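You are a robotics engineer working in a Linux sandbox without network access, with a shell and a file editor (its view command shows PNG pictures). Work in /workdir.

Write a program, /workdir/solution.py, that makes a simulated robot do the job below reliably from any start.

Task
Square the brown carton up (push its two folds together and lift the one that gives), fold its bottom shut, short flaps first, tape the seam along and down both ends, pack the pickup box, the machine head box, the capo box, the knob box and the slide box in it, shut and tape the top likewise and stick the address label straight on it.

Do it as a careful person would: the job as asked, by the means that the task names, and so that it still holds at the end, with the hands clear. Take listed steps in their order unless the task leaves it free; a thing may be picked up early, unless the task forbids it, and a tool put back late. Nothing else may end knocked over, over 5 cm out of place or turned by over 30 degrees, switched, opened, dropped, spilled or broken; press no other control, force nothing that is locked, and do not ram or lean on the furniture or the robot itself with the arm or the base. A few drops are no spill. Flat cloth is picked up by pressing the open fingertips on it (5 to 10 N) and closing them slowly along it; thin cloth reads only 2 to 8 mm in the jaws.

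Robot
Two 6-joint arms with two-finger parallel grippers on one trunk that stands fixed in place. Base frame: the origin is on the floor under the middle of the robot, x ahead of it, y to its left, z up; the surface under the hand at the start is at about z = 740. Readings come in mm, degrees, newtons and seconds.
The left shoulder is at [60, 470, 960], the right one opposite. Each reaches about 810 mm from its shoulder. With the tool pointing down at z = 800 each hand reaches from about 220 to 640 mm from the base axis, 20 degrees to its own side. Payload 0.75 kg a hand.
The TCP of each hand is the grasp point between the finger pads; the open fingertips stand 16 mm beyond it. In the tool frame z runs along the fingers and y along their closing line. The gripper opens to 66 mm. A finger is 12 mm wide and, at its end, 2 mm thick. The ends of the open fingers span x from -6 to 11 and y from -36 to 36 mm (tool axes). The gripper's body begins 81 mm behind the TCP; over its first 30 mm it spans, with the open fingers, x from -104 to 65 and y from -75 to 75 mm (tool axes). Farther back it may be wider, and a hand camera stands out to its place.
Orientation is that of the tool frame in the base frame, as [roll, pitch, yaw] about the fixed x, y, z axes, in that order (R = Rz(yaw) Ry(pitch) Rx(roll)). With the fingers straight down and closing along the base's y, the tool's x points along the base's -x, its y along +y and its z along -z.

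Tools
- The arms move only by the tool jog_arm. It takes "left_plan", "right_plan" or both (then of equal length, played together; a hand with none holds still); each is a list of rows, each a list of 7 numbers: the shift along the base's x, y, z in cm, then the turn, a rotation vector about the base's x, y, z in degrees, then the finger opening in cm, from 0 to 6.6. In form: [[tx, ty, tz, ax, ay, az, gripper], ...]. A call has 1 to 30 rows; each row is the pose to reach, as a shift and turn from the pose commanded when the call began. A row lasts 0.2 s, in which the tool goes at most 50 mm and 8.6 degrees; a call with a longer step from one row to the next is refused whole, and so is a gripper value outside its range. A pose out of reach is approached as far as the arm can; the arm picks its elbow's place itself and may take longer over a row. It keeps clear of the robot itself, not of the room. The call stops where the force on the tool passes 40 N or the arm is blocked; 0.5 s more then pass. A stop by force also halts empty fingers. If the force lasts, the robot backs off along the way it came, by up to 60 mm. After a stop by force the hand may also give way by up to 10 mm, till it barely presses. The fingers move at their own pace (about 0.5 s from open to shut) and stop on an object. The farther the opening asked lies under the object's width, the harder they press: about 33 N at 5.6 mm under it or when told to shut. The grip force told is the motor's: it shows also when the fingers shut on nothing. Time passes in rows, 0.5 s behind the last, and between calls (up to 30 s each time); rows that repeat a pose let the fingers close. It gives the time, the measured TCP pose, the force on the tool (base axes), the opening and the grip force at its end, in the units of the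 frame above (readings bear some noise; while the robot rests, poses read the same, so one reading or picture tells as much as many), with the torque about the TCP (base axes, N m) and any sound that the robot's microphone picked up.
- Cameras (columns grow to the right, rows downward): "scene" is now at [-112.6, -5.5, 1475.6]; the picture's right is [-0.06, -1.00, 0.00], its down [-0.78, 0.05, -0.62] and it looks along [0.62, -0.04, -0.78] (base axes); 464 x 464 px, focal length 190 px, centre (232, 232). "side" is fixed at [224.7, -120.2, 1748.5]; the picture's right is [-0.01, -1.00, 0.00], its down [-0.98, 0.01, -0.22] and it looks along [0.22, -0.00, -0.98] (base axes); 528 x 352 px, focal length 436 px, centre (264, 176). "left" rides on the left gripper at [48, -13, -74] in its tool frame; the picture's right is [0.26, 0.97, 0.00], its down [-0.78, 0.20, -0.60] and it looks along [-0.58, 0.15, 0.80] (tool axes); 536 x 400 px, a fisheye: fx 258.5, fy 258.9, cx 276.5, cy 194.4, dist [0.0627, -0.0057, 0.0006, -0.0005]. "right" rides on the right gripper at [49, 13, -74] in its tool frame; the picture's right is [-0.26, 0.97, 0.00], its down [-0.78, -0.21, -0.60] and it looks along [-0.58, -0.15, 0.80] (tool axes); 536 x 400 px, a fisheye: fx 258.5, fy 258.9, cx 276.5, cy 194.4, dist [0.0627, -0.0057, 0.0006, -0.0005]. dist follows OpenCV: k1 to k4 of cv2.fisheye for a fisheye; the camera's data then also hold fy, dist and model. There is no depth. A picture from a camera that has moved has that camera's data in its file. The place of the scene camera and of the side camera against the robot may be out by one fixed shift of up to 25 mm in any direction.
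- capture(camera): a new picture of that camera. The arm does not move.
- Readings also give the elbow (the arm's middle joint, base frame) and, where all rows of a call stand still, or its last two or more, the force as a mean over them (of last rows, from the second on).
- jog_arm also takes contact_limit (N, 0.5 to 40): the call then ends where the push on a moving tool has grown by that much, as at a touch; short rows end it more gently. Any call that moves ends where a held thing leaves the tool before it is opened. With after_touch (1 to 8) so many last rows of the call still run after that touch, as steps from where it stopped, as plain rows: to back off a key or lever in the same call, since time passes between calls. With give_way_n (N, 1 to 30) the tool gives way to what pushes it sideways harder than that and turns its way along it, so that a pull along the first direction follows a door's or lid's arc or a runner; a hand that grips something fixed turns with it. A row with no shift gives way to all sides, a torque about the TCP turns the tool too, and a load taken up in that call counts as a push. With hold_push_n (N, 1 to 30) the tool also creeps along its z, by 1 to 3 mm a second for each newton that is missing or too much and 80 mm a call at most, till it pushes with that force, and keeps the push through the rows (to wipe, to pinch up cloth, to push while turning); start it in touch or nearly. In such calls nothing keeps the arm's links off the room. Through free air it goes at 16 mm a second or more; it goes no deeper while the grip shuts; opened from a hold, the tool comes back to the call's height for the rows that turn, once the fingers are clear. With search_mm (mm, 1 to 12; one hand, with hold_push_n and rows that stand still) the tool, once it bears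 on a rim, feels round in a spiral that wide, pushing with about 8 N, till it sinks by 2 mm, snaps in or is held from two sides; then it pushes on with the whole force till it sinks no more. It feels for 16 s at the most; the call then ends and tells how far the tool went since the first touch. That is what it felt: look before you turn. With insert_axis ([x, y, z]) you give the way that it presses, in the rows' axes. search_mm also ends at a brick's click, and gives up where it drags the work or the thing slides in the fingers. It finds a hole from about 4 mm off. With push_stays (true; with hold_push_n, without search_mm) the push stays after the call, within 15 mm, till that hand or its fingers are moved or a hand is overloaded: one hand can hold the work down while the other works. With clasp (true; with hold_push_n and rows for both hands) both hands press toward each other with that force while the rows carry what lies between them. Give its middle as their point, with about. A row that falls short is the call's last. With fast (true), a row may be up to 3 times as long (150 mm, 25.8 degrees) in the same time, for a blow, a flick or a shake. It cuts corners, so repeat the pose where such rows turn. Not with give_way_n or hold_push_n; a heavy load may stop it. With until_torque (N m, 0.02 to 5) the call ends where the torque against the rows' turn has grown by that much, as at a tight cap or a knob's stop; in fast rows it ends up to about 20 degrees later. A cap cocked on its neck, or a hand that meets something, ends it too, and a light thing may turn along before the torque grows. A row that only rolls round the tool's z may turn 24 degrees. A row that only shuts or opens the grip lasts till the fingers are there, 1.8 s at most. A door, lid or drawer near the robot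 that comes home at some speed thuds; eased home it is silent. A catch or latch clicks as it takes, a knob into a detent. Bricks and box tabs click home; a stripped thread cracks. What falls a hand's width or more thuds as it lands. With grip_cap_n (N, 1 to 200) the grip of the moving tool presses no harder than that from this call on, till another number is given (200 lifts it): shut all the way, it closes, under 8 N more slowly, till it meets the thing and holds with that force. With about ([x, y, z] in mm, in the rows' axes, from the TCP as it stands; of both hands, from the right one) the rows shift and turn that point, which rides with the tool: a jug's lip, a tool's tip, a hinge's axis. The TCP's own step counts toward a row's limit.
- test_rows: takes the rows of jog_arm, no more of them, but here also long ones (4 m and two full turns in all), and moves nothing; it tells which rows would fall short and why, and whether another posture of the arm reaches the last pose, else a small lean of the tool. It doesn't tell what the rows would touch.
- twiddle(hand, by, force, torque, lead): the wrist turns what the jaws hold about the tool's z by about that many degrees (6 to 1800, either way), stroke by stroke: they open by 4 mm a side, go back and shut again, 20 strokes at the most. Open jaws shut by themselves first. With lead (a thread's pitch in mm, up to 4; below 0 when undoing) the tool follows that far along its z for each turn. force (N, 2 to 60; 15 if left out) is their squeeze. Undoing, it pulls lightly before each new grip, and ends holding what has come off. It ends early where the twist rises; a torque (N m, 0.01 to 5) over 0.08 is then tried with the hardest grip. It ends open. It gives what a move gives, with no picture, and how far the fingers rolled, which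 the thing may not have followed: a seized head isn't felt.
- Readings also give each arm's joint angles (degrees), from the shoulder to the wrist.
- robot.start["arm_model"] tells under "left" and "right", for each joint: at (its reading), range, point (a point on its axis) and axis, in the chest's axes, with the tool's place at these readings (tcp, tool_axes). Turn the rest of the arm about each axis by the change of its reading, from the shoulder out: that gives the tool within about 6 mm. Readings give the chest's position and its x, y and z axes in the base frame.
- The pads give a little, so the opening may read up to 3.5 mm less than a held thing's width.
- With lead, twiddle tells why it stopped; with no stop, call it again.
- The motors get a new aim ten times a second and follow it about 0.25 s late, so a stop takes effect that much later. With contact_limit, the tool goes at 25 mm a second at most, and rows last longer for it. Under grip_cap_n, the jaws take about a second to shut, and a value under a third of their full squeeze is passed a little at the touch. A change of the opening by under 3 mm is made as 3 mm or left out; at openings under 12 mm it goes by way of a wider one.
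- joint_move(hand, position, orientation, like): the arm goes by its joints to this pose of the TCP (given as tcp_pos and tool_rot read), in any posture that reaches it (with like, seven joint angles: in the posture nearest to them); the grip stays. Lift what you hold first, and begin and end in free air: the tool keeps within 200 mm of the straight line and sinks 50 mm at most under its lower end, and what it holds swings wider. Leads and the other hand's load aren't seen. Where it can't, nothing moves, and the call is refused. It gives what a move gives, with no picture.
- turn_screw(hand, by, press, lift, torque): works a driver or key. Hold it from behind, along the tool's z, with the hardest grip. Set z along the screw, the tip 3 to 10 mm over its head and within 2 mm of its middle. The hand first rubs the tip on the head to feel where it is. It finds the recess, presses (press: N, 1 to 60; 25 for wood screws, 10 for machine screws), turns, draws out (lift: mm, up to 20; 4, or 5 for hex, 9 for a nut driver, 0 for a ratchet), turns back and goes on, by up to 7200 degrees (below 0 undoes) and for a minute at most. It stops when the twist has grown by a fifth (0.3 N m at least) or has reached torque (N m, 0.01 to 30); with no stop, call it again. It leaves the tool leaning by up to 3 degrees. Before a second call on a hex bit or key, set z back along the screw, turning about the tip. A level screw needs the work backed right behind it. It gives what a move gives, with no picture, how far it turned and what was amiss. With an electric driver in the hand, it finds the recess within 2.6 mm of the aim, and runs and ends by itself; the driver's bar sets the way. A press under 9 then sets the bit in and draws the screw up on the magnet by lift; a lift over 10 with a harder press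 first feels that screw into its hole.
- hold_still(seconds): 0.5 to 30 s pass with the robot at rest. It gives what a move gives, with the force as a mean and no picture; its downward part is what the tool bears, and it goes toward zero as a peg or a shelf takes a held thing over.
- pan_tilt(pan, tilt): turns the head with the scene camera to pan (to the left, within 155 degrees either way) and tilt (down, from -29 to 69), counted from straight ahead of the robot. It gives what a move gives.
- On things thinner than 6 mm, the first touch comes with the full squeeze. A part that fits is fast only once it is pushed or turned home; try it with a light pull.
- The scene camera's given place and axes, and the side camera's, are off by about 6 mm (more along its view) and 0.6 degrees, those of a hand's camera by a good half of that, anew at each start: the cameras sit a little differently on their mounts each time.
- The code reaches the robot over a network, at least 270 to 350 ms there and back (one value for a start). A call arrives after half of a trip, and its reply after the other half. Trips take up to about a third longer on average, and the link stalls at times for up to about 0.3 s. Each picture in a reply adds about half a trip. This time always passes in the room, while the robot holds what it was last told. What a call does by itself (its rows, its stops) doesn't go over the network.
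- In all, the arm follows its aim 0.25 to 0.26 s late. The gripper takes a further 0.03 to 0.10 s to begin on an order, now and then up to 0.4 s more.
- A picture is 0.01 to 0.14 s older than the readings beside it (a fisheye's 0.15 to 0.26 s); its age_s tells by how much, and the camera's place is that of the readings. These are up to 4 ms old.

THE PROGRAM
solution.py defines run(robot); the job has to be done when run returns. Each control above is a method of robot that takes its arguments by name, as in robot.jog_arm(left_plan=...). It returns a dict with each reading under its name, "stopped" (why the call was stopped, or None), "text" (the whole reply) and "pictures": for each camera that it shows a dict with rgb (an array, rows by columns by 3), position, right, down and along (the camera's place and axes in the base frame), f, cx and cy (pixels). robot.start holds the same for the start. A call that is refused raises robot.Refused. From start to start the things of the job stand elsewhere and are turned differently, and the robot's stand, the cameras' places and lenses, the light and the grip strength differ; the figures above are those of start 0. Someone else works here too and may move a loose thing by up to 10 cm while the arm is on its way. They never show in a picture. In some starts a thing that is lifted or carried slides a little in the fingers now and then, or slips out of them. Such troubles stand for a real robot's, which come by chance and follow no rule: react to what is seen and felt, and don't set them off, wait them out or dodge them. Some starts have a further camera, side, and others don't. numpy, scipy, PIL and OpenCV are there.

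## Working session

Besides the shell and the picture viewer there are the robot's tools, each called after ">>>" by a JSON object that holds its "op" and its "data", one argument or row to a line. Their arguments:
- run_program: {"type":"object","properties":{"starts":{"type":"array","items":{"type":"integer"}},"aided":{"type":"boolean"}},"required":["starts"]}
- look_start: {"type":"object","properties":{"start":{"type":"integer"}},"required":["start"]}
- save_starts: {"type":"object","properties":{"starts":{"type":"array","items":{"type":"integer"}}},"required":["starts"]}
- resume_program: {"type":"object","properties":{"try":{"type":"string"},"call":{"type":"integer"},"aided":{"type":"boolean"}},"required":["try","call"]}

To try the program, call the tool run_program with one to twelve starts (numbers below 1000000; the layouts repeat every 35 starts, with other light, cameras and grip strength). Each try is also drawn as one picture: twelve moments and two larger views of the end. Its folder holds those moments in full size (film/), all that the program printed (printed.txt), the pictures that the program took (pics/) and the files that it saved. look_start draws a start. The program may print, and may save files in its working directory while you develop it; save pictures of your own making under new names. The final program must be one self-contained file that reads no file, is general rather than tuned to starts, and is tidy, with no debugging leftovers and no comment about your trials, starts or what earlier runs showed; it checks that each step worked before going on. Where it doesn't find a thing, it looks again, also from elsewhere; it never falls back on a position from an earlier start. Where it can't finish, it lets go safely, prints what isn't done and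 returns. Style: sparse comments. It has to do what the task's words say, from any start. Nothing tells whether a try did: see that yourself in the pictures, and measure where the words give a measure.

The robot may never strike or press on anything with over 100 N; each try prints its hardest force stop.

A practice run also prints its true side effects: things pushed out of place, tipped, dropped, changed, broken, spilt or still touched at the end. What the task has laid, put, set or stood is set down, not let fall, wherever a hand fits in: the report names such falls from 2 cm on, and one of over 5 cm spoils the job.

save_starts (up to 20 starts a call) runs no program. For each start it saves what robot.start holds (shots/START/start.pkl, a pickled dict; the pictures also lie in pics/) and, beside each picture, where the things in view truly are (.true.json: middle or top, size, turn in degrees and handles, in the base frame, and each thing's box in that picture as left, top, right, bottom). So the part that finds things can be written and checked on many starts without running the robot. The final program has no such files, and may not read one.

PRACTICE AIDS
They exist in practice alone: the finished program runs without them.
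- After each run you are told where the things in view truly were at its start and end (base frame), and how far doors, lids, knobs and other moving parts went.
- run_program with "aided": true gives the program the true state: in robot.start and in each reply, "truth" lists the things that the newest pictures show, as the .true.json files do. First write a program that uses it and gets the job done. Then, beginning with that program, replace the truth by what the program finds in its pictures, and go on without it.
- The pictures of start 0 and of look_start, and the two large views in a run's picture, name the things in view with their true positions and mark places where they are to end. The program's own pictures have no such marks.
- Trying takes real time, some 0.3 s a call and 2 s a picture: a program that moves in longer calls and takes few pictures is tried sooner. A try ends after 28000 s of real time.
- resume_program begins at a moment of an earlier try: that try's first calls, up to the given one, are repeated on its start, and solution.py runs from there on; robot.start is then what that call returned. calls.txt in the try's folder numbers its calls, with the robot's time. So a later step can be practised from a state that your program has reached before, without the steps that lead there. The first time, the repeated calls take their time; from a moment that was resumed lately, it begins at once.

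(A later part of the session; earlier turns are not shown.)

```bash
cd /workdir; cat runs/097_start30/log.txt | /tmp/f | sed -n 91,150p | grep -v "^begin"; sed -n 1,130p dev/plans.py
```

```text
felt #434 r e[-0.7 0.4 5.5] F[ 1.1 -7.3 21.4] w66 | C[373, -228, 742] yaw-95.3 lw=3.1 
touch #435 l e[2.4 2.6 4.3] F[-6.5 -1.3 7.3] w0 r e[7.9 2.7 1.8] F[10.9 2.6 -0.5] w66 | C[373, -228, 742] yaw-95.3 lw=4 
STOP stopped in row 18 (left hand): the force on the tool passed its limit at 40 N (the readings are from after the stop); the commanded pose is now the measured one []
MISHAP stopped in row 18 (left hand): the force on the tool passed its limit at 40 N (the readings are from after the stop); the commanded pose is now the measured one
RESYNC left True [ 0.2 -0.4 10. ]
 see carton #447 250/8 [ 386.2 -214.3] -96 L skew 17(None) flaps [ 1. -0. 0. -0.]([None, 0.7, None, -0.0]) err[-0.6 3.3] -0.1
 see carton #464 221/6 [ 385.8 -214.3] -96 L skew 16(16.1) flaps [ 1. -0. 0. -0.]([-0.4, None, 1.2, -0.0]) err[-0.9 3.3] 0.2
felt #470 l e[ 7.9 3.1 23. ] F[ -6.5 -12.1 22.8] w0 | C[388, -218, 742] yaw-96 fbf=1.2.3.4 lw=16.1 
stop #472 l e[-1.4 1.9 4.2] F[-10. -7.4 13.6] w0 | C[386, -221, 742] yaw-96 fbf=1.2.3.4 lw=15 
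 see carton #479 192/10 [ 385.7 -218.7] -95 L skew 15(15.0) flaps [ 1. -0. 0. -0.]([-0.4, 0.7, 1.2, None]) err[-0.2 3.2] -0.2
felt #482 r e[ 1.1 -0.3 5.6] F[-0.5 -9.2 20.9] w66 | C[386, -222, 742] yaw-95 fbf=1.2.4 lw=15.7 
touch #483 l e[0.5 2.9 4.3] F[-9.2 -5.4 12.4] w0 r e[4.4 3.8 3.3] F[6.5 2. 3.4] w66 | C[386, -222, 742] yaw-95 fbf=1.2.4 lw=15.7 
lifted #485 l e[0.4 3.9 4.2] F[-6.5 -4.2 11.5] w0 r e[ 0.2 -1. 0.1] F[-0.6 -1.1 -3.2] w66 | C[386, -222, 756] yaw-96 tilt7 fbf=1.2.4 lw=34.7.6 
swung #486 l e[-1.1 1.6 3.6] F[ 3.9 2.2 -1.1] w0 r e[ 0.5 0.2 -0. ] F[ 0.9 4.1 -1.7] w66 | C[388, -208, 794] yaw-95 tilt26.4 lw=38.5.6 
 see carton #492 203/9 [ 385.1 -214.9] -95 L skew 15(14.9) flaps [ 1. -0. 0. -0.]([-0.4, None, 1.1, None]) err[-0.7 3. ] -0.2
MISHAP the carton has fallen flat
 see carton #503 267/4 [ 384.8 -215.] -95 L skew 15(None) flaps [ 1. -0. 0. -0.]([None, 0.5, None, -0.0]) err[-1. 2.9] -0.3
 see carton #520 238/2 [ 385.1 -214.7] -95 L skew 15(14.9) flaps [ 1. -0. 0. -0.]([-0.4, None, 1.1, -0.0]) err[-0.7 3.2] -0.2
felt #526 l e[1.8 1. 4.5] F[-3.4 -4.2 4.7] w0 | C[386, -218, 742] yaw-95 fbf=1.1.3.4 lw=14.9 
stop #528 l e[2.4 0.3 4.4] F[-6. -4. 7.4] w0 | C[384, -225, 742] yaw-94 fbf=1.1.3.4 lw=13.9 
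 see carton #535 190/11 [ 383.3 -222.7] -94 L skew 14(13.9) flaps [ 1. -0. 0. -0.]([-0.4, 0.5, 1.0, None]) err[0.4 3.3] 0.1
felt #538 r e[-0.7 -0.3 5.7] F[ 0.3 -9.8 22.4] w66 | C[383, -226, 742] yaw-94 fbf=1.4 lw=13.9.5 
touch #539 l e[4.1 1.3 4.1] F[-5.4 -3.2 8.8] w0 r e[5.5 4.4 5.6] F[ 3.4 2.5 -2.3] w66 | C[383, -226, 742] yaw-94 fbf=1.4 lw=13.9.5 
lifted #541 l e[3.7 2.3 4.3] F[-4.9 -2.3 7.4] w0 r e[ 0.8 -0.6 0.3] F[-0.6 -0.9 -3.4] w66 | C[384, -225, 755] yaw-95 tilt7 fbf=1.4 lw=35.9.5 
swung #542 l e[ 0.8 -0.5 3.7] F[ 3.1 2.6 -2.7] w0 r e[ 0.3 0.3 -0.1] F[ 1.7 3.9 -1.7] w66 | C[385, -210, 793] yaw-94 tilt25.4 lw=39.3.5 
 see carton #549 208/4 [ 382.7 -216.8] -94 L skew 15(14.9) flaps [ 1. -0. 0. -0.]([-0.4, None, 0.9, None]) err[-0.2 3.3] 0.4
MISHAP the carton has fallen flat
 see carton #560 271/3 [ 382.3 -216.8] -94 L skew 15(None) flaps [ 1. -0. 0. -0.]([None, 0.5, None, -0.0]) err[-0.6 3.3] 0.4
 see carton #580 243/1 [ 382.6 -216.5] -94 L skew 15(14.9) flaps [ 1. -0. 0. -0.]([-0.4, None, 0.9, -0.0]) err[-0.3 3.6] 0.4
felt #586 l e[1.1 1.8 4.6] F[-5.9 -5. 8. ] w0 | C[384, -220, 742] yaw-94.9.3.4 lw=14.9 
stop #588 l e[1.8 3. 6.3] F[-4.4 -3.7 6.2] w0 | C[384, -226, 742] yaw-94.9.3.4 lw=13.7 
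 see carton #595 195/8 [ 384. -224.3] -94 L skew 13(13.7) flaps [ 1. -0. 0. -0.]([-0.4, 0.5, 0.9, None]) err[0.1 3.8] 0.2
felt #598 r e[0.1 0.1 5.5] F[-0.7 -8.3 21.4] w66 | C[384, -228, 742] yaw-94.9.4 lw=13.7.5 
touch #599 l e[3.7 4. 6.1] F[-1.8 -1.6 6. ] w0 r e[2.1 1.7 1.3] F[ 3.7 3.1 -1.1] w66 | C[385, -228, 742] yaw-94.9.4 lw=13.7.5 
lifted #601 l e[3.2 3.6 4.1] F[-2.1 -0.5 5.2] w0 r e[-0.1 -0.5 -0.4] F[ 0.1 0. -4.6] w66 | C[384, -228, 756] yaw-94 tilt7.9.4 lw=36.4 
swung #602 l e[-0.2 1.3 3.5] F[ 3.1 2.1 -4.3] w0 r e[ 0.4 -0.1 -0.1] F[ 2.2 3.4 -1.7] w66 | C[385, -212, 793] yaw-93 tilt25.3 lw=39.7.4 
 see carton #608 202/5 [ 382.7 -218.2] -94 L skew 15(15.0) flaps [ 1. -0. 0. -0.]([-0.3, None, 0.8, None]) err[-0.2 2.9] 0.2
MISHAP the carton has fallen flat
 see carton #619 275/5 [ 382.5 -218.2] -94 L skew 15(None) flaps [ 1. -0. 0. -0.]([None, 0.4, None, -0.0]) err[-0.4 2.9] 0.3
 see carton #639 234/0 [ 382.7 -218.2] -94 L skew 15(15.0) flaps [ 1. -0. 0. -0.]([-0.3, None, 0.8, -0.0]) err[-0.2 2.9] 0.3


# ---------------------------------------------------------------- plans: ways to do a move, each a list of legs

def inside(frame, plans):
    return [[[frame @ pose for pose in leg] for leg in plan] for plan in plans]


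def around(pose, xs, ys, turns):
    """Places near a pose, as (cost, pose)."""
    return [(np.hypot(x, y) / 3 + abs(yaw), place(*(pose.p + V(x, y, 0)), pose.yaw + yaw)) for x, y, yaw in product(xs, ys, turns)]


def stop_plans(flat):
    """Shut fingers stand on the table against the carton's left fold."""
    def plan(y, lean, head, roll):
        at = lambda s, z, lean: resting(V(s - LONG, y, z), pointing(head, lean, roll), 0)
        return [[at(-16, 70, lean), at(-16, 14, lean)], [at(-16, -6, lean), at(7, -6, lean)], [at(4, -5, 41)],
                [at(-25, 15, 38), at(-25, 75, 38)]]
    return inside(flat, [plan(y, lean, head, roll) for y, lean in ((-8, 32), (-8, 41), (-22, 41))
                         for head in (0, 12, 24, -12, -24) for roll in (90, -90)])


def prise_plans(flat, squeeze):
    """Open fingers push the right fold in and lift it."""
    def plan(lean):
        at = lambda x, z: resting(V(x, 0, z), pointing(180, lean), 66)
        end = LONG + 2 * WIDE
        arc = lambda skew, more: at(LONG + 2 * WIDE * cosd(skew) - more, 2 * WIDE * sind(skew) - 6)
        return [[at(end + 16, 70), at(end + 16, 14)], [at(end + 16, -4), at(end - 18, -4)],
                [at(end - squeeze + 8, 12), at(end - squeeze, 26), arc(18, squeeze), arc(30, squeeze - 12), arc(42, 20)],
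                [arc(skew, 14) for skew in (56, 70, 85)], [arc(60, 0), arc(40, -10), arc(30, -40)]]
    return inside(flat, [plan(lean) for lean in (49, 45, 53)])


def cradle_plans(tube, skew):
    """Open fingers take the upper right edge, bring it upright and bear down on it."""
    def plan(head, roll):
        def at(angle, deep, down=0.0):
            R = pointing(180 + head, min(55, 90 - angle / 2), roll)
            return tip(V(LONG + 163 * cosd(angle), 0, CARD + 163 * sind(angle) - down) + R[:, 2] * deep, R)
        arc = [at(angle, 24, max(0, angle - 50) * 0.15) for angle in np.linspace(min(skew + 8, 88), 90, 5)]
        return [[at(skew, -30) + EZ * 50, at(skew, -25)], [at(skew, 15), *arc], [arc[-1] + V(6, 0, -12)],
                [arc[-1] + V(x, 0, z) for x, z in ((12, 1), (24, 13), (66, 44))]]
    return inside(tube, [plan(head, roll) for head in (0, 8, -8) for roll in (90, -90)])


def crease_plans(tube):
    """Shut fingers fold the left short flap in, which then keeps the tube square. They slide down it, which steadies the tube."""
    def plan(head, lean):
        R = pointing(head, lean)
        at = lambda a, r=55, z=92: tip(V(-LONG + r * sind(a) - 7 * cosd(a), 4 - HIGH / 2 - r * cosd(a) - 7 * sind(a), z), R)
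        fold = [at(-15), at(10), at(35), at(60, 57, 88), at(80, 62, 80), at(105, 66, 70)]
        return [[at(-25) + V(-35, 0, 60), at(-25) - EX * 15], fold, [at(80, 62, 80), at(40), at(5), at(-25) + V(-35, 0, 60)]]
    return inside(tube, [plan(head, lean) for lean in (68, 64, 60) for head in (55, 48, 63)])


def swing_way(carton, goal, swerve=np.zeros(3)):
    """The carton's middle on its way, just clear of the table, till its rim is at a goal."""
    start, end = (rim @ Pose((0, 0, -HIGH / 2)) for rim in (carton.rim, goal))
    corners = start.inv() @ carton.faces().reshape(-1, 3)
    level = lambda pose: Pose(V(*pose.p[:2], TABLE + 17 - (corners @ pose.R[2]).min()) + swerve, pose.R)
    return [start, start + EZ * 25, *(level(start.toward(end, t)) for t in (0.25, 0.5, 0.75)), end + EZ * 24, end + EZ * 10, end]


def swing_plans(carton, goal, swerve=np.zeros(3)):
    """Pinch the carton's upper or far long flap and carry it by that."""
    start, *carry, end = swing_way(carton, goal, swerve)

    def plan(slant, side, pitch):
        hold = Pose((WIDE * cosd(carton.skew), WIDE * sind(carton.skew), HIGH / 2 + 50),
                    axes(V(-sind(slant), 0, -cosd(slant)), y=EY * side))
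        grip = start @ hold.turned(-EX * pitch, hold.p)
        return [[grip @ Pose((0, 0, -62 / cosd(slant / 1.3)))], [grip], [pose @ hold for pose in carry], [end @ hold],
                [end @ (hold + EZ * 75)]]
    return [plan(slant * side, side, pitch) for pitch in (0, 10) for slant in (0, 18, 30, -16) for side in (1, -1)]


def short_flap_plans(rim, last=95):
    """The upper of two open fingers folds the left short flap."""
    def plan(lean, roll):
        at = lambda a: finger(on_flap(0, a, 66 * cosd(lean) - 1, 20, 3), pointing(0, lean, roll), EZ)
        return [[at(-20) + EZ * 70, at(-20)], [at(a) for a in (0, 20, 40, 60, 78, last)], [at(60), at(20) + V(-30, 0, 25)]]
    return inside(rim, [plan(lean, roll) for lean in (42, 38, 34) for roll in (90, -90)])


def wedge_plans(rim):
    """Open fingers fold the right short flap, then hold both down from the gap between them."""
    def plan(head, y):
        R = pointing(head, 0)
        at = lambda a: tip(on_flap(1, a, 66, y, 3) - EX * 34, R)
        return [[at(-24) + EZ * 45, at(-24)], [at(a) for a in (0, 20, 40, 60, 75, 90)],
                [tip(V(x, y, z), R) for x, z in ((12, -11), (-14, -13), (-3, -27))]]
    return inside(rim, [plan(head, 44) for head in (90, -90)])


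def near_flap_plans(rim, angle):
    """One of two open fingers folds the near long flap and bears down on it."""
    def plan(head, lean):
        at = lambda a, r, roll: finger(on_flap(2, a, r, -80), Rx(roll) @ pointing(head, lean), EY)
        fold = [at(*key) for key in ((0, 66, 0), (20, 69, 5), (40, 71, 10), (60, 71, 15), (75, 69, 20), (90, 66, 24))]
        return [[at(angle - 28, 64, 0) + V(-45, 0, 25), at(angle - 28, 64, 0)], fold + [fold[-1] - EZ * 17],
                [fold[-1] + V(0, -15, 75)]]
    return inside(rim, [plan(head, lean) for head in (0, -10, 10, -20) for lean in (45, 38, 52)])


def far_flap_plans(rim, angle):
    """Shut fingers draw the far long flap down."""
    def plan(head, lean):
        R = pointing(head, lean, head - 90)
        at = lambda a: tip(on_flap(3, a, 62, -60, 6), R)
        return [[tip(V(-30, 110 - angle, 100), R), at(angle - 30)], [at(a) for a in (0, 20, 40, 60, 75, 90)] + [at(90) - EZ * 10],
                [at(70), at(35) + EZ * 20, tip(V(20, 70, 110), R)]]
    return inside(rim, [plan(head, lean) for head, lean in ((130, 25), (125, 30), (120, 35), (145, 25), (160, 30))])


def span_plans(rim):
    """Open fingers press both long flaps down across the seam."""
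    def plan(head, lean, roll):
        at = lambda z: tip(V(-30, 0, z), pointing(head, lean, roll))
        return [[at(100), at(72)], [at(30), at(-25)], [at(45)]]
    return inside(rim, [plan(head, lean, roll) for roll in (0, 180) for lean in (45, 38, 52) for head in (0, -10, 10)])


def steady_plans(rim):
    """Fingertips bear on the carton's top beside the gun's way."""
    def plan(x, head, lean, roll):
        at = lambda z: tip(V(x, 60, z), pointing(head, lean, roll))
        return [[at(45)], [at(-10)], [at(-26)], [at(60)]]
    return inside(rim, [plan(x, head, lean, roll) for roll in (0, 180, 90, -90) for x in (-60, -30)
```

```bash
cd /workdir; for d in runs/08[0-9]_* runs/09[0-9]_*; do grep -hE -A2 "^arc" $d/log.txt 2>/dev/null | grep -E "^arc|^cradled|STOP" | sed -E 's/ l e\[[^]]*\] F\[[^]]*\] w[0-9]+//' | /tmp/f 130 | sed "s|^|${d#runs/} |"; done | head -90
```

```text
082_start0 arc #296 r e[11.8 7.3 7.9] F[17.7 -1.4 8.6] w46 | C[401, -246, 743] yaw-96 tilt1 lw=92.5 
082_start0 cradled #297 r e[10. 7.6 10.6] F[17.2 -5.3 21.7] w46 | C[401, -246, 743] yaw-96 tilt1 lw=92.9 
082_start13 arc #313 r e[5. 3.7 8. ] F[10.7 -2.1 6.1] w44 | C[416, -145, 743] yaw-97 lw=91.7 
082_start13 cradled #315 r e[ 1.9 4.4 12.8] F[ 8.3 -4.3 19.6] w45 | C[416, -145, 743] yaw-97 lw=92 
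082_start13 arc #358 r e[0.3 5.4 6.8] F[ 9.8 -2.8 9.3] w46 | C[431, -146, 742] yaw-105 bbf=-1.1 lbf=41.6 lw=92 rtf=-
082_start13 cradled #362 r e[-4.7 6. 17.5] F[ 3.5 -3.7 22.9] w46 | C[431, -146, 742] yaw-105 bbf=-1.1 lbf=41.6 lw=92 rbf=
082_start3 arc #287 r e[12. 7.8 7.5] F[14.1 -0.4 5.4] w46 | C[416, -213, 742] yaw-91 lw=90.9 
082_start3 cradled #289 r e[ 8.7 8.1 13.4] F[13.2 -2.7 20. ] w46 | C[416, -213, 742] yaw-91 lw=91.3 
082_start3 arc #348 r e[11.7 7.3 7.5] F[12.9 -1.1 5.6] w47 | C[416, -203, 743] yaw-88 tilt1 bbf=-1.2 lbf=28.2 lw=92.3 
082_start3 cradled #350 r e[ 9. 7. 13.] F[13.7 -4.8 22.5] w47 | C[417, -203, 743] yaw-88 tilt1 bbf=-1.2 lbf=28.2 lw=92.6
082_start4 arc #299 r e[4. 6.4 8.4] F[12.1 -2.2 8.8] w44 | C[414, -128, 743] yaw-97 lw=91.4 
082_start4 cradled #302 r e[-0.6 6.8 15.2] F[ 4.9 -2.8 22.8] w47 | C[415, -128, 742] yaw-96 lw=91.4 
082_start4 arc #342 r e[8.4 9.7 7.1] F[19.6 -5.1 12.7] w47 | C[427, -140, 743] yaw-102 lbf=45.3 lw=91.5 rtf=
082_start4 cradled #343 r e[ 6.2 10. 9.9] F[17.5 2.1 23.4] w47 | C[428, -140, 743] yaw-102 lbf=45.3 lw=91.9 rbf
082_start6 arc #353 r e[9.6 0.8 7.1] F[ 9.7 -1.2 6.8] w45 | C[455, -217, 742] yaw-88 lw=89.9 
082_start6 cradled #355 r e[ 5.1 4. 11.4] F[ 6.4 -3.6 20. ] w47 | C[456, -217, 742] yaw-88 lw=90.3 
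082_start6 STOP stopped in row 5 (right hand): the held thing left the tool; the commanded pose is now the measured one []
082_start6 arc #462 r e[11.6 6.2 10.3] F[ 6.4 -0.1 3.3] w39 | C[440, -201, 743] yaw-81.3 lw=89 
082_start6 cradled #466 r e[ 3.7 6. 18.3] F[ 4.1 -4.3 20.2] w46 | C[440, -201, 742] yaw-81.3 lw=88.8 rtf=-
082_start8 arc #268 r e[3.5 4. 7.7] F[ 7.2 -3.9 2.7] w46 | C[421, -118, 743] yaw-97 lw=91.2 
082_start8 cradled #272 r e[-3.4 5. 17.9] F[ 4.2 -4.4 21.2] w47 | C[422, -118, 742] yaw-97 lw=91.5 
083_start3 arc #623 r e[2.8 3.8 7.5] F[ 6.3 -2. 5.7] w46 | C[424, -203, 744] yaw-99 tilt1 lw=91.7 
083_start3 cradled #626 r e[-2.8 4.8 15.1] F[ 4.1 -2.2 19.5] w47 | C[425, -203, 742] yaw-99 lw=90.8 
086_start2 arc #198 r e[-1. 3.3 6.8] F[ 8.4 -3.7 10.2] w45 | C[379, -39, 743] yaw-101 tilt1 lw=91.8 
086_start2 cradled #202 r e[-6.4 3.6 17.5] F[-0.2 1.5 18.6] w46 | C[379, -39, 743] yaw-101 lw=91.7 
089_start1 arc #295 r e[3.7 4.2 7.6] F[ 6.3 -2.7 4.2] w45 | C[420, -112, 743] yaw-91 lw=90.8 
089_start1 cradled #299 r e[-3.1 5.4 17.6] F[ 3.7 -4.3 21.4] w46 | C[421, -112, 742] yaw-91 lw=90.9 
089_start10 arc #432 r e[1.8 1.8 6.7] F[ 5.8 -2.1 11.8] w48 | C[445, -195, 742] yaw-95 lw=89.1 
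089_start10 cradled #433 r e[-0.5 2.8 8.7] F[ 6.2 -5. 21.7] w48 | C[445, -195, 742] yaw-95 lw=89.2 
089_start11 arc #240 r e[1.3 2.8 8.1] F[ 3.1 -0.5 4.2] w46 | C[421, -157, 744] yaw-89 tilt1 lw=90.5 
089_start11 cradled #243 r e[-3.8 5. 16.1] F[ 2.7 -2.7 19.7] w47 | C[422, -157, 744] yaw-89 tilt1 lw=91 
089_start12 arc #292 r e[3.9 3.4 7.3] F[2.3 0.9 0.4] w46 | C[452, -30, 743] yaw-75 tilt1 lw=90.6 
089_start12 cradled #296 r e[-3. 4.1 18.3] F[ 1.1 -1.2 14.5] w47 | C[452, -30, 742] yaw-75 lw=90.9 
089_start15 arc #356 r e[4.5 3.6 8.8] F[ 5.9 -2.7 2.6] w45 | C[455, -126, 743] yaw-95 tilt1 lw=88.9 
089_start15 cradled #360 r e[-2.6 3.5 18.5] F[ 1.4 -2.6 19.3] w46 | C[457, -126, 742] yaw-95 lw=88.9 
089_start5 arc #344 r e[4.2 3.9 8.6] F[ 7.7 -2.8 6.7] w46 | C[440, -211, 744] yaw-95 tilt1 lw=90.2 
089_start5 cradled #346 r e[ 0.1 5.6 13.6] F[ 5.3 -3.7 20.5] w47 | C[441, -211, 743] yaw-95 tilt1 lw=90.4 
089_start7 arc #289 r e[4.5 3.7 7.9] F[ 7.6 -3. 3.9] w46 | C[449, -196, 743] yaw-94 tilt1 lw=89.9 
089_start7 cradled #292 r e[-0.9 4.9 15.1] F[ 2.7 -3.6 19.8] w46 | C[451, -195, 742] yaw-94 lw=89.5 
089_start9 arc #317 r e[0.6 3.4 6.2] F[ 1.7 -1.1 16.4] w47 | C[447, -189, 742] yaw-91 lw=91.7 
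089_start9 cradled #318 r e[-1.2 3.4 8.6] F[ 4.1 -1.1 22.2] w46 | C[447, -189, 742] yaw-91 lw=91.9 
097_start11 arc #239 r e[1.1 2.5 8. ] F[ 2.3 -0.7 3.5] w46 | C[422, -154, 744] yaw-92 tilt1 lw=90.2 
097_start11 cradled #241 r e[-2.9 3.3 12.9] F[ 2.9 -4.1 19.1] w47 | C[423, -154, 744] yaw-92 tilt1 lw=90.7 
097_start16 arc #243 r e[2.8 3.8 6.3] F[10.1 -3.7 8. ] w46 | C[379, -200, 743] yaw-102 tilt1.2 lw=90.8 
097_start16 cradled #245 r e[-1. 5.5 11.1] F[ 7.4 -4.2 20.4] w46 | C[380, -200, 743] yaw-102 tilt1.2 lw=91.2 
097_start18 arc #599 r e[3.3 4.8 8. ] F[ 8.8 -2.7 6.1] w46 | C[397, -115, 743] yaw-94 tilt1 lw=90 
097_start18 cradled #602 r e[-2.1 5.2 15.9] F[ 6.8 -1.7 20.2] w47 | C[398, -115, 742] yaw-94 lw=89.9 
097_start18 arc #673 r e[6. 6.8 7.3] F[17.7 -5.7 15.4] w47 | C[399, -86, 743] yaw-96 tilt1 lbf=1.4.2 lw=89.3 
097_start18 cradled #674 r e[ 3.7 7.4 10.4] F[14.7 -1.3 20.6] w47 | C[400, -86, 743] yaw-96 tilt1 lbf=1.4.2 lw=89.6
097_start19 arc #224 r e[3.5 4.1 8.7] F[ 3.4 -0.3 3.5] w47 | C[412, -117, 743] yaw-91 tilt1 lw=90.5 
097_start19 cradled #228 r e[-4. 6. 20.3] F[-0.1 -2.5 20.4] w47 | C[412, -117, 743] yaw-91 tilt1 lw=91.3 
097_start21 arc #479 r e[2.3 3.5 6.8] F[12.8 -4.8 10.8] w46 | C[430, -56, 743] yaw-106 lw=89.8 
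097_start21 cradled #482 r e[-2.4 4.8 15.1] F[ 9.1 -2.9 19. ] w46 | C[430, -56, 743] yaw-106 lw=90.1 
097_start23 arc #261 r e[-0.3 5. 6.5] F[ 7.7 -4.3 8.5] w46 | C[422, -94, 743] yaw-100 lw=90.8 
097_start23 cradled #265 r e[-5.4 5.9 17. ] F[ 0.7 -1.6 18.1] w47 | C[423, -94, 742] yaw-100 lw=90.5 
097_start25 arc #294 r e[2.8 3.7 8.3] F[ 4.1 -2.4 3.4] w45 | C[419, -101, 743] yaw-83 tilt1 lw=90.4 
097_start25 cradled #298 r e[-4. 5.3 18.4] F[ 1.4 -3.2 18.9] w47 | C[419, -101, 742] yaw-83 lw=90.3 
097_start25 arc #346 r e[3.3 5.7 6.9] F[ 7.4 -4.1 9.8] w47 | C[450, -108, 742] yaw-90 lbf=34.4 lw=90.4 rtf=
097_start25 cradled #350 r e[-2.3 6.4 18.1] F[ 2.7 -0.3 18.9] w47 | C[450, -108, 742] yaw-90 lbf=34.4 lw=90.3 rbf=
097_start30 arc #332 r e[5.4 4.4 7.4] F[ 7.8 -2.1 3.8] w46 | C[382, -243, 743] yaw-96 tilt1.3 lw=89.2 
097_start30 cradled #333 r e[2.9 5.8 9.7] F[ 7.7 -4.6 19.3] w46 | C[382, -243, 743] yaw-96 tilt1 lw=89.5 
```

```bash
cd /workdir; sed -n 150,541p dev/core.py
```

```text
HAND_BALLS = np.array([[0, 0, -160, 42], [0, 0, -120, 42], [0, 50, -96, 34], [0, -50, -96, 34], [-83, 0, -125, 34],
                       [-45, 0, -110, 26], [52, 0, -76, 22], [0, 0, -55, 34], [0, 0, -22, 18], [2, 0, 6, 10]], float)


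def clearance(a, b):
    return (np.linalg.norm(a[:, None, :3] - b[None, :, :3], axis=2) - a[:, None, 3] - b[None, :, 3]).min()


def finger_balls(tool, opening):
    points = [(0, side * (opening / 2 + out), z) for side in (1, -1) for out, z in ((2, 10), (7, -8), (10, -28), (15, -52))]
    return np.column_stack([tool @ np.array(points), [5, 9, 13, 17] * 2])


def dense(poses, step=25.0, swing=6.0):
    out = poses[:1]
    for a, b in zip(poses, poses[1:]):
        count = max(1, int(np.ceil(max(np.divide(a.gap(b), (step, swing))))))
        out += [a.toward(b, (i + 1) / count) for i in range(count)]
    return out


def dots(points):
    """Points as balls without size."""
    return np.column_stack([points, np.zeros(len(points))])


def gauge(blocks):
    """For blocks given as (pose, size): a function that tells how far each of some balls is from the nearest."""
    p, R, half = (np.array(a) for a in zip(*((pose.p, pose.R, np.divide(size, 2)) for pose, size in blocks)))

    def gaps(balls):
        d = np.abs((balls[None, :, :3] - p[:, None]) @ R) - half[:, None]
        return (np.linalg.norm(np.maximum(d, 0), axis=2) + np.minimum(d.max(2), 0)).min(0) - balls[:, 3]
    return gaps


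class Room(dict):
    """What the arms must keep off: named blocks, and points that fill all else that stands on the table."""

    def __init__(self):
        super().__init__(table=(Pose((500, 0, TABLE - 100)), (1400, 3000, 200)),
                         stand=(Pose((-130, 0, 730)), (600, 1400, 200)), mast=(Pose((-130, 0, 1200)), (120, 120, 800)))
        self.clutter = cKDTree(np.zeros((1, 3)))

    def gauge(self, ignore=()):
        gaps = gauge([block for name, block in self.items() if not name.startswith(ignore)])
        return lambda balls: np.minimum(gaps(balls), self.clutter.query(balls[:, :3], distance_upper_bound=100)[0] - balls[:, 3])


class Arm:
    def __init__(self, name, start):
        self.name = name
        self.side = 1.0 if name == "left" else -1.0
        self.shoulder = V(60, 470 * self.side, 960)
        self.offset, self.shift = np.zeros(6), np.zeros(3)
        self.way, self.trim = np.zeros(6), np.zeros(6)
        self.astray = False
        self.bear()
        self.read(start)
        self.grip = 0.0 if start[name + '_grip_force'] > 5 else min(self.width, 66.0)
        self.q = self.q_now
        self.sent = self.fk(self.q + self.lead(self.q, self.way))

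    def read(self, reply):
        self.q_now = np.array(reply[self.name + "_joint angles"], float)[[0, 1, 3, 4, 5, 6]]
        self.raw = Pose(reply[self.name + "_tcp_pos"],
                        Rotation.from_euler("xyz", reply[self.name + "_tool_rot"], degrees=True).as_matrix())
        self.force = np.array(reply[self.name + "_contact_force"], float)
        self.moment = np.array(reply[self.name + "_moment"], float)
        self.width = reply[self.name + "_gripper_width"]

    def bear(self, load=0.0, cargo=np.zeros((0, 4))):
        """What the hand carries: its mass in kg, and its shape as balls in the tool's frame."""
        self.load, self.cargo = load, cargo

    @property
    def now(self):
        return self.true(self.q_now) @ self.fk(self.q_now).inv() @ self.raw

    @property
    def aim(self):
        return self.true(self.q)

    def true(self, q):
        return self.fk(q + self.offset) + self.shift

    def chain(self, q):
        s = -self.side
        A = Rz(s * q[0])
        elbow = self.shoulder + A @ Ry(q[1] + CRANK) @ EZ * UPPER
        B = A @ Ry(q[1] + q[2] - 90)
        wrist = elbow + B[:, 0] * FORE
        C = B @ Rx(s * q[3])
        D = C @ Ry(q[4]) @ Rx(s * q[5])
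        spin = np.array([s * EZ, A[:, 1], A[:, 1], s * B[:, 0], C[:, 1], s * D[:, 0]])
        return Pose(wrist + D[:, 0] * HAND, D @ Ry(90)), elbow, wrist, spin

    def fk(self, q):
        return self.chain(q)[0]

    def balls(self, q):
        """The arm as balls: rows of x, y, z, radius."""
        tool, elbow, wrist, _ = self.chain(q + self.offset)
        t, hand = np.arange(1, 7)[:, None] / 6, np.vstack([HAND_BALLS, self.cargo])
        points = np.vstack([self.shoulder + (elbow - self.shoulder) * t, elbow + (wrist - elbow) * t,
                            tool @ hand[:, :3]])
        return np.column_stack([points + self.shift, np.r_[[48] * 6, [40] * 6, hand[:, 3]]])

    def elbow_room(self, balls):
        """How far the hand keeps off the arm's own foot and upper arm."""
        out = np.linalg.norm(balls[10:, :2] - self.shoulder[:2], axis=1) + np.maximum(balls[10:, 2] - 1020, 0) / 2
        return min((out - balls[10:, 3]).min() - 108, clearance(balls[12:], balls[:4]) + 20)

    def postures(self, pose):
        raw = pose - self.shift
        s = -self.side
        d = raw.p - raw.R[:, 2] * HAND - self.shoulder
        r, D = np.hypot(d[0], d[1]), np.linalg.norm(d)
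        if D > UPPER + FORE - 1 or r < 60:
            return []
        a = np.degrees(np.arctan2(r, d[2]) - np.arccos((UPPER ** 2 + D * D - FORE ** 2) / (2 * UPPER * D)))
        f = np.degrees(np.arctan2(UPPER * cosd(a) - d[2], r - UPPER * sind(a)))
        M = (Rz(heading(d)) @ Ry(f)).T @ raw.R @ Ry(-90)
        found = []
        for k in (1, -1):
            q = V(s * heading(d), a - CRANK, f + 90 - a + CRANK,
                  s * np.degrees(np.arctan2(k * M[1, 0], -k * M[2, 0])),
                  k * np.degrees(np.arccos(np.clip(M[0, 0], -1, 1))),
                  s * np.degrees(np.arctan2(k * M[0, 1], k * M[0, 2]))) - self.offset
            if np.all(q >= Q_LOW) and np.all(q <= Q_HIGH):
                found.append(q)
        return found

    def ik(self, pose, near):
        return min(self.postures(pose), key=lambda q: np.abs(q - near).max(), default=None)

    def lead(self, q, way):
        """What to add to the joint angles so that the soft, sticky joints come to rest at q."""
        tool, elbow, wrist, spin = self.chain(q)
        pivots = np.array([self.shoulder, self.shoulder, elbow, wrist, wrist, wrist])
        lever = lambda p: np.cross(spin, p - pivots)[:, 2] / 1000
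        moment = (1 + self.load) * lever(tool.p) + 3.65 * lever(wrist) - 0.038 * np.cross(spin, tool.R[:, 0])[:, 2]
        moment[1] += 1.56 * lever(elbow)[1]
        sag = -moment * SAG
        return self.trim - sag + way * (STICTION + 0.56 * np.abs(sag))

    def follow(self, poses, start=None):
        """Joint angles along poses, or None where the arm can't follow them in one posture."""
        q, path = self.q if start is None else start, []
        for pose in poses:
            nxt = self.ik(pose, q)
            if nxt is None or np.abs(nxt - q).max() > 45:
                return None
            path.append(nxt)
            q = nxt
        return path


class Rig:
    def __init__(self, robot):
        self.robot = robot
        self.left, self.right = Arm("left", robot.start), Arm("right", robot.start)
        self.arms = (self.left, self.right)
        self.reply = robot.start
        self.room, self.sounds = Room(), []
        self.dice = np.random.default_rng(0)

    def other(self, arm):
        return self.right if arm is self.left else self.left

    def take(self, reply):
        self.reply = reply
        self.sounds += [line for line in reply["text"].split("\n") if "heard" in line]
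        for arm in self.arms:
            arm.read(reply)
        return reply

    def resync(self, arm):
        """After a stop, what the motors are told is known only roughly."""
        arm.q, arm.astray = arm.q_now, True
        arm.sent = arm.fk(arm.q + arm.lead(arm.q, arm.way))

    def by_joints(self, arm, q):
        """A short move in joint space, which also makes the command known again after a stop."""
        arm.trim, way = np.zeros(6), np.clip(arm.way + (q - arm.q) / 0.15, -1, 1)
        pose = arm.fk(q + arm.lead(q, way))
        try:
            self.take(self.robot.joint_move(
                hand=arm.name, position=pose.p.tolist(), like=np.insert(q, 2, 0).tolist(),
                orientation=Rotation.from_matrix(pose.R).as_euler("xyz", degrees=True).tolist()))
        except self.robot.Refused:
            log('JOINT MOVE refused')
            return False
        arm.q, arm.way, arm.sent, arm.astray = q, way, pose, False
        return True

    def play(self, tracks, **options):
        """Run joint tracks {arm: [(q, grip)]} of one length. Tells why they stopped, if they did."""
        last, steps = {arm: (arm.q, arm.way, arm.sent, arm.grip) for arm in tracks}, []
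        for goals in zip(*tracks.values()):
            step = {}
            for arm, (q, grip) in zip(tracks, goals):
                way = np.clip(last[arm][1] + (q - last[arm][0]) / 0.15, -1, 1)
                step[arm] = (q, way, arm.fk(q + arm.lead(q, way)), grip)
            parts = int(max(max(np.divide(last[arm][2].gap(step[arm][2]), (48, 8.3))) for arm in tracks)) + 1
            steps += [{arm: (q, way, last[arm][2].toward(pose, (i + 1) / parts), grip)
                       for arm, (q, way, pose, grip) in step.items()} for i in range(parts)]
            last = step
        for first in range(0, len(steps), 30):
            batch = steps[first:first + 30]
            plans = {arm.name + "_plan": [[*((pose.p - arm.sent.p) / 10).tolist(),
                                           *turn_of(pose.R @ arm.sent.R.T).tolist(), float(grip) / 10]
                                          for _, _, pose, grip in (step[arm] for step in batch)] for arm in tracks}
            reply = self.take(self.robot.jog_arm(**plans, **options))
            stop = reply["stopped"]
            for arm in tracks:
                arm.q, arm.way, arm.sent, arm.grip = batch[-1][arm]
                if arm.name + " hand out of reach" in reply["text"]:
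                    stop = stop or "out of reach"
            if stop:
                for arm in self.arms if "force" in stop or "blocked" in stop else tracks:
                    self.resync(arm)
                log('STOP', stop, [l for l in reply['text'].split('\n') if 'reach' in l])
                row = re.search(r"row (\d+).*left the tool", stop)
                if row and not any(arm.load for arm in tracks):
                    rest = steps[first + int(row.group(1)):] or steps[-1:]
                    return self.play({arm: [(step[arm][0], step[arm][3]) for step in rest] for arm in tracks}, **options)
                return stop
        return None

    def move(self, ways, step=25.0, swing=6.0, **options):
        """Straight moves through way points: {arm: [pose or (pose, grip)]}, the lists of one length."""
        ways = {arm: way if isinstance(way, list) else [way] for arm, way in ways.items()}
        at = {arm: (arm.aim, arm.grip) for arm in ways}
        poses, grips = {arm: [] for arm in ways}, {arm: [] for arm in ways}
        for k in range(len(next(iter(ways.values())))):
            goal = {arm: way[k] if isinstance(way[k], tuple) else (way[k], at[arm][1]) for arm, way in ways.items()}
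            count = max(1, *(int(np.ceil(max(np.divide(at[arm][0].gap(goal[arm][0]), (step, swing))) - 1e-6))
                             for arm in ways))
            for arm in ways:
                poses[arm] += [at[arm][0].toward(goal[arm][0], (i + 1) / count) for i in range(count)]
                grips[arm] += [goal[arm][1]] * count
            at = goal
        tracks = {}
        for arm in ways:
            path = arm.follow(poses[arm])
            if path is None:
                raise Mishap(f"the {arm.name} arm can't reach {np.round(poses[arm][-1].p)}")
            tracks[arm] = list(zip(path, grips[arm]))
        stop = self.play(tracks, **options)
        if stop:
            raise Mishap(stop)

    def rate(self, arm, poses, ignore=(), beside=None, lenient=False):
        """The best way for an arm along poses: (cost, joint path). The cost is infinite where there is none."""
        poses, gap, best = dense(poses), self.room.gauge(ignore), (np.inf, None)
        for first in arm.postures(poses[0]):
            path = arm.follow(poses, first)
            if path is None:
                continue
            Q = np.array(path)
            shapes = [arm.balls(q) for q in path[::2] + path[-1:]]
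            balls = np.vstack(shapes)
            free = min(gap(balls).min(), np.inf if beside is None else clearance(balls, beside) + 10,
                       *map(arm.elbow_room, shapes))
            slack = min((Q - Q_LOW).min(), (Q_HIGH - Q).min())
            jerk = np.abs(np.diff(Q, axis=0)).max(initial=0)
            if free > (-12 if lenient else -4) and slack > (1.5 if lenient else 4) and jerk < (32 if lenient else 25):
                cost = (max(0, 20 - free, 26 - 3 * free) + max(0, 15 - slack, 51 - 10 * slack) + max(0, jerk - 10)
                        + max(0, 20 - np.abs(Q[:, 4]).min()) / 2 + np.abs(first - arm.q).max() / 60)
                best = min(best, (cost, path), key=lambda b: b[0])
        return best

    def route(self, arm, goal, ignore=()):
        """Joint way points to a posture, clear of the room and the other arm."""
        gap, other = self.room.gauge(ignore), self.other(arm)
        beside = np.vstack([other.balls(other.q), finger_balls(other.aim, other.width)])

        def free(q):
            balls = arm.balls(q)
            return min(gap(balls).min(), clearance(np.vstack([balls, finger_balls(arm.true(q), arm.width)]), beside),
                       arm.elbow_room(balls))

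        def legs(a, b):
            # The rolls can't be steered while the wrist is nearly straight.
            if a[4] * b[4] > 0 and (abs(a[3] - b[3]) < 6 or min(abs(a[4]), abs(b[4])) > 18):
                return [[b]]
            bent = lambda q, like: np.r_[q[:4], np.copysign(max(q[4] * np.sign(like[4]), 22), like[4]), q[5]]
            return [[bent(a, like), bent(b, like), b] for like in (a, b)]

        ends = [(q, free(q)) for q in (arm.q, goal)]

        def passable(a, b):
            for t in np.linspace(0, 1, int(np.abs((b - a) * V(1, 1, 1, 0.5, 0.5, 0.3)).max() / 2.5) + 2)[1:]:
                q = a + (b - a) * t
                need = min(20, *(room - 3 + np.abs(q - end).max() / 2 for end, room in ends))
                if np.any(q < np.minimum(Q_LOW, arm.q)) or np.any(q > np.maximum(Q_HIGH, arm.q)) or free(q) < need:
                    return False
            return True

        def through(stops):
            way = [arm.q]
            for stop in stops:
                leg = next((leg for leg in legs(way[-1], stop) if all(map(passable, way[-1:] + leg, leg))), None)
                if leg is None:
                    return None
                way += leg
            return way[1:]

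        raised = lambda q, by: q - V(0, by, 0, 0, 0, 0)
        tries = [[goal]] + [[raised(arm.q, a), raised(goal, b), goal]
                            for a, b in ((12, 12), (0, 25), (25, 0), (25, 25), (40, 40))]
        for k in range(300):
            if k >= len(tries):
                jolt = lambda: self.dice.normal(0, 1, 6) * V(20, 15, 20, 25, 30, 30)
                tries.append([raised(arm.q, 25) + jolt(), raised(goal, 25) + jolt(), goal])
            way = through(tries[k])
            if way:
                return way
        raise Mishap(f"the {arm.name} arm finds no free way")

    def pass_through(self, arm, way, grip, **options):
        """Go by joint way points. Tells why the arm stopped, if it did."""
        track, at, arm.trim = [], arm.q, np.zeros(6)
        for q in way:
            if q[4] * at[4] < 0:
                stop, track = track and self.play({arm: track}, **options), []
                if stop:
                    return stop
                if self.by_joints(arm, q):
                    at = q
            probe = [arm.fk(at + (q - at) * t) for t in np.linspace(0, 1, 13)]
            steps = np.array([a.gap(b) for a, b in zip(probe, probe[1:])]).max(0) * 12
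            count = int(np.ceil(max(steps[0] / 32, steps[1] / 6.5, np.abs(q - at).max() / 9) - 1e-3))
            track += [(at + (q - at) * (i + 1) / count, grip) for i in range(count)]
            at = q
        return self.play({arm: track or [(at, grip)]}, **options) if track or grip != arm.grip else None

    def travel(self, arm, goal, grip=None, ignore=(), **options):
        grip = arm.grip if grip is None else grip
        for _ in range(3):
            stop = self.pass_through(arm, self.route(arm, goal, ignore), grip, **options)
            if np.abs(arm.q_now - goal).max() < 12 and not stop:
                if arm.astray or arm.now.gap(arm.aim)[0] > 10:
                    log('RESYNC', arm.name, arm.astray, arm.now.p - arm.aim.p)
                    self.by_joints(arm, goal)
                return
            log('TRAVEL MISS', arm.name, stop, arm.q_now, goal)
            if np.abs(arm.q_now - arm.q).max() > 12:
                self.resync(arm)
        raise Mishap(f"the {arm.name} arm doesn't get where it is sent")

    def choose(self, arm, plans, ignore=(), beside=None, lenient=False):
        """The best of some plans, each a list of legs of poses: (cost, plan, joint path)."""
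        best = (np.inf, None, None)
        for k, plan in enumerate(plans):
            cost, path = self.rate(arm, sum(plan, []), ignore, beside, lenient)
            if cost + 0.1 * k < best[0]:
                best = (cost + 0.1 * k, plan, path)
            if best[0] < 2.5 + 0.1 * k:
                break
        return best

    def begin(self, arm, plans, grip=None, ignore=(), beside=None, **options):
        """Go to the start of the best of some plans, and give that plan."""
        other = self.other(arm)
        beside = other.balls(other.q) if beside is None else beside
        _, plan, path = self.choose(arm, plans, ignore, beside, lenient=True)
        log('begin', __import__('sys')._getframe(1).f_code.co_name, arm.name, round(_, 1), plan and [i for i, p in enumerate(plans) if p is plan], len(plans), path and path[0])
        if plan is None:
            log('WHY', explain(self, arm, plans, ignore, beside))
            raise Awkward(f"the {arm.name} arm can't work at {np.round(plans[0][-1][-1].p)}")
        self.travel(arm, path[0], grip, **options)
        return plan

    def settle(self, *arms, within=1.5, tries=3):
        """Take out what is left between the aim and the reading. For free air only."""
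        for _ in range(tries):
            off = [arm for arm in arms if arm.now.gap(arm.aim)[0] > within or arm.now.gap(arm.aim)[1] > 1.0]
            if not off:
                return
            for arm in off:
                miss = arm.q - arm.q_now
                miss[np.abs(miss) < 0.07] = 0
                arm.trim = np.clip(arm.trim + 0.8 * miss, -4, 4)
                arm.way = np.where(miss == 0, arm.way, np.sign(miss))
            self.play({arm: [(arm.q, arm.grip)] for arm in off})

    def fingers(self, arm, grip, **options):
        arm.grip = grip
        self.take(self.robot.jog_arm(**{arm.name + "_plan": [[0, 0, 0, 0, 0, 0, grip / 10]]}, **options))
        return arm.width
```

```bash
cd /workdir; grep -n "=====" runs/097_start18/log.txt; awk '/===== 3/,0' runs/097_start18/log.txt | /tmp/f | grep -vE "^begin" | head -60
```

```text
1:===== 0 find the things t 0.0 call 0
8:===== 1 make room t 155.9 call 55
289:===== 2 square the carton up t 935.5 call 549
389:===== 3 stand it bottom up t 1231.7 call 703
413:===== 4 fold the bottom shut t 1272.2 call 723
===== 3 stand it bottom up t 1231.7 call 703
 see carton #707 240/22 [404.3 -84.6] -98 L skew 84(83.6) flaps [47. 1. 0. -5.]([45.1, None, -3.3, 1.5])
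swerve [0 0 0] 0
upended #715 r e[ 2.6 2.3 -0.1] F[-2.4 1. 1. ] w3 | C[317, -229, 874] yaw-53 tilt87 bbf=-2 fbf=-3.2 lbf=44.9 lw=83.6 
 see carton #723 116/34 [ 382.2 -184.8 922. ] -53 S skew 84(83.6) flaps [45. 1. -2. 38.]([44.8, 0.0, -3.2, 0.6]) err[-1.9 3.9] 0.5
CHECKPOINT 4 723
===== 4 fold the bottom shut t 1272.2 call 723
 see carton #727 117/31 [ 382.3 -184.7 922. ] -52 S skew 84(83.6) flaps [46. 0. -1. 36.]([44.8, 0.0, -3.2, 0.6]) err[-1.9 4.1] 0.6
far flap #741 l e[ 0.9 2.7 -0.8] F[-0.2 -0.5 0.3] w66 r e[-0.9 1.6 3.7] F[0.6 1.4 5.4] w0 | C[293, -251, 871] yaw-45 tilt90.8.2 fbf=-1.4 lbf=91.4 lw=87.6 
 see carton #745 44/13 [ 351.8 -190.3 922. ] -45 S skew 87(87.6) flaps [88. 0. -0. 87.]([92.2, 0.0, -1.4, 0.8]) err[-1.1 5.6] 0.5
near flap #749 l e[-3.9 -7.9 0.4] F[-0.7 -2.6 2.3] w66 r e[ 0.6 0.7 -1.3] F[2. 1.8 4. ] w0 | C[302, -219, 871] yaw-75 tilt90.8 btf=1.3 fbf=1.5 lbf=97.7.2 lw=87.6 
 see carton #757 126/68 [ 379.8 -196.6 922. ] -75 S skew 88(87.5) flaps [81. 0. 2. 39.]([71.2, 0.0, 0.3, 0.8]) err[-2. 3.2] -0.3
swerve [0 0 0] 0
upended #762 r e[0.2 1.1 1.5] F[-2.1 4.1 1.8] w3 | C[315, -229, 872] yaw-53 tilt88 bbf=-1.6.8 lbf=71 lw=87.5 
 see carton #770 116/44 [ 378.5 -178.3 922. ] -52 S skew 88(87.5) flaps [76. 0. 1. 53.]([70.8, 0.0, 0.1, 0.8]) err[-2.3 4.1] 0.9
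far flap #784 l e[ 0.5 1.2 -2.7] F[-0.6 -0.1 0.1] w66 r e[-0.6 0.7 4.3] F[0.3 1.3 6. ] w0 | C[309, -219, 871] yaw-56 tilt90.3 fbf=-1.4 lbf=91.3.2 lw=87.6 
 see carton #788 58/16 [ 377.1 -171.3 922. ] -55 S skew 87(87.6) flaps [65. -0. -0. 51.]([92.1, 0.0, -1.4, 0.0]) err[-2.3 5.2] 0.5
MISHAP a long flap isn't down
 see carton #796 125/24 [ 375.2 -173.7 922. ] -55 S skew 88(87.5) flaps [87. 0. 3. 70.]([84.3, 0.0, -1.4, 0.0]) err[-1.3 3.5] 0.7
far flap #799 l e[-1.5 -2.2 3.6] F[ 1.5 1.6 -0.2] w66 r e[-0.6 -0. 3.8] F[0.2 1.2 5.8] w0 | C[302, -208, 871] yaw-60 tilt90 fbf=-1.4 lbf=91.5.2 lw=87.6 
 see carton #803 68/31 [ 372.8 -165.9 922. ] -59 S skew 87(87.6) flaps [65. 1. -5. 47.]([93.5, 0.0, -1.4, -0.1]) err[-1.1 4.6] 0.9
MISHAP a long flap isn't down
 see carton #809 147/45 [ 371.1 -167.4 922. ] -59 S skew 88(87.6) flaps [81. 1. -0. 53.]([90.5, 0.0, -1.4, -0.1]) err[-1. 3.5] 0.9
far flap #812 l e[-1.9 -2.9 7.2] F[ 0.9 0.7 -0.2] w66 r e[-0.9 0.7 3.5] F[-0.1 1.2 5.6] w0 | C[298, -196, 871] yaw-64 tilt90.2 fbf=-1.4 lbf=91.9.2 lw=87.6 
 see carton #816 76/30 [ 369.8 -158.5 922. ] -63 S skew 88(87.6) flaps [74. 0. 2. 0.]([92.9, 0.0, -1.4, -0.1]) err[-2.7 3.7] 0.9
MISHAP a long flap isn't down
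 see carton #822 115/45 [ 368.5 -160.5 922. ] -63 S skew 88(86.9) flaps [69. 0. -0. 57.]([68.5, 0.0, -1.4, -0.1]) err[-0.8 3.1] 0.0
swerve [0 0 0] 0
upended #826 r e[ 1.4 -1.1 0.3] F[-2.7 10.3 0.2] w3 | C[317, -232, 872] yaw-53 tilt87 bbf=-2.3 fbf=-1.4 lbf=68.3 lw=86.9 
 see carton #834 116/36 [ 383.1 -181.4 922. ] -53 S skew 88(86.9) flaps [69. 0. 1. 57.]([68.2, 0.0, -1.4, -0.3]) err[-0.6 3.9] 0.4
far flap #848 l e[ 0.7 1.4 -1.7] F[-0.7 -0.1 1.1] w66 r e[-2.2 0.7 3.9] F[0.2 0.8 6.1] w0 | C[310, -221, 871] yaw-57 tilt90.3 fbf=-1.4 lbf=91.7.2 lw=87.6 
 see carton #852 56/17 [ 379.2 -175.1 922. ] -56 S skew 87(87.6) flaps [67. 0. -0. 51.]([92.8, 0.0, -1.4, -0.3]) err[-0.9 5.1] 0.5
MISHAP a long flap isn't down
 see carton #860 128/42 [ 377.7 -177.8 922. ] -56 S skew 88(87.2) flaps [79. 1. -0. 55.]([75.9, 0.0, -1.4, -0.3]) err[-0.9 3.5] 0.9
RESYNC right False [-0.7 2.5 11.4]
far flap #875 l e[ 0.5 3.2 -0.5] F[-0.8 -0.7 0.1] w66 r e[-0.4 0.8 3.6] F[0.3 1. 6.3] w0 | C[307, -212, 871] yaw-60 tilt90.4 fbf=-1.4 lbf=91.8.2 lw=87.6 
 see carton #879 52/21 [ 379.3 -170.7 922. ] -60 S skew 88(87.6) flaps [64. 1. 14. 82.]([92.8, 0.0, -1.4, -0.4]) err[-0.5 4.4] 0.5
near flap #881 l e[ 2.1 -38.9 70.5] F[-16.6 -11.7 30.3] w66 r e[ 9.3 5.1 -0.9] F[ 6.1 11.1 -0.9] w0 | C[311, -211, 869] yaw-85 tilt89.4 btf=3.8 fbf=-5.9 ftf=-14.3 lbf=97.1.2 lw=88.3 
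 see carton #889 146/54 [ 357.8 -208.4 922. ] -114 S skew 88(87.4) flaps [89. 1. 0. 32.]([74.9, 0.0, -0.4, -0.4]) err[-3. 3.1] 0.3
swerve [0 0 0] 0
upended #894 r e[-0.8 -2. -5.3] F[-3.2 2.4 2.1] w3 | C[316, -230, 872] yaw-53 tilt87 bbf=-2.1.3.4 lbf=74.7 lw=87.4 
 see carton #902 120/34 [ 378.3 -179.5 922. ] -52 S skew 88(87.4) flaps [79. 1. 1. 61.]([74.6, 0.0, -0.4, 0.2]) err[-2.6 4. ] 0.8
far flap #916 l e[ 1.3 1.5 -1.4] F[-1.8 -0.7 -0.2] w66 r e[-1.4 0.6 3.9] F[-0.5 1.9 5. ] w0 | C[310, -220, 871] yaw-56 tilt90.3.6 lbf=91.7.2 lw=87.6 
 see carton #920 55/15 [ 378.1 -172.5 922. ] -55 S skew 87(87.6) flaps [74. 0. 1. 51.]([92.7, 0.0, -0.6, 0.1]) err[-1.1 4.7] 0.6
MISHAP a long flap isn't down
 see carton #928 112/35 [ 375.2 -175.1 922. ] -55 S skew 88(87.6) flaps [85. 0. 2. 78.]([93.5, 0.0, -0.6, 0.1]) err[-1.1 3.8] 0.2
far flap #931 l e[-2.7 -2.8 4.4] F[2.2 0.5 1. ] w66 r e[-1.5 0.8 3.6] F[0. 1.6 6.5] w0 | C[306, -210, 871] yaw-59 tilt90.3.6 lbf=92.2 lw=87.6 
 see carton #935 71/29 [ 375.6 -166.7 922. ] -58 S skew 87(87.6) flaps [68. 0. 1. 53.]([93.1, 0.0, -0.6, -0.1]) err[-1.3 4.5] 0.8
MISHAP a long flap isn't down
```

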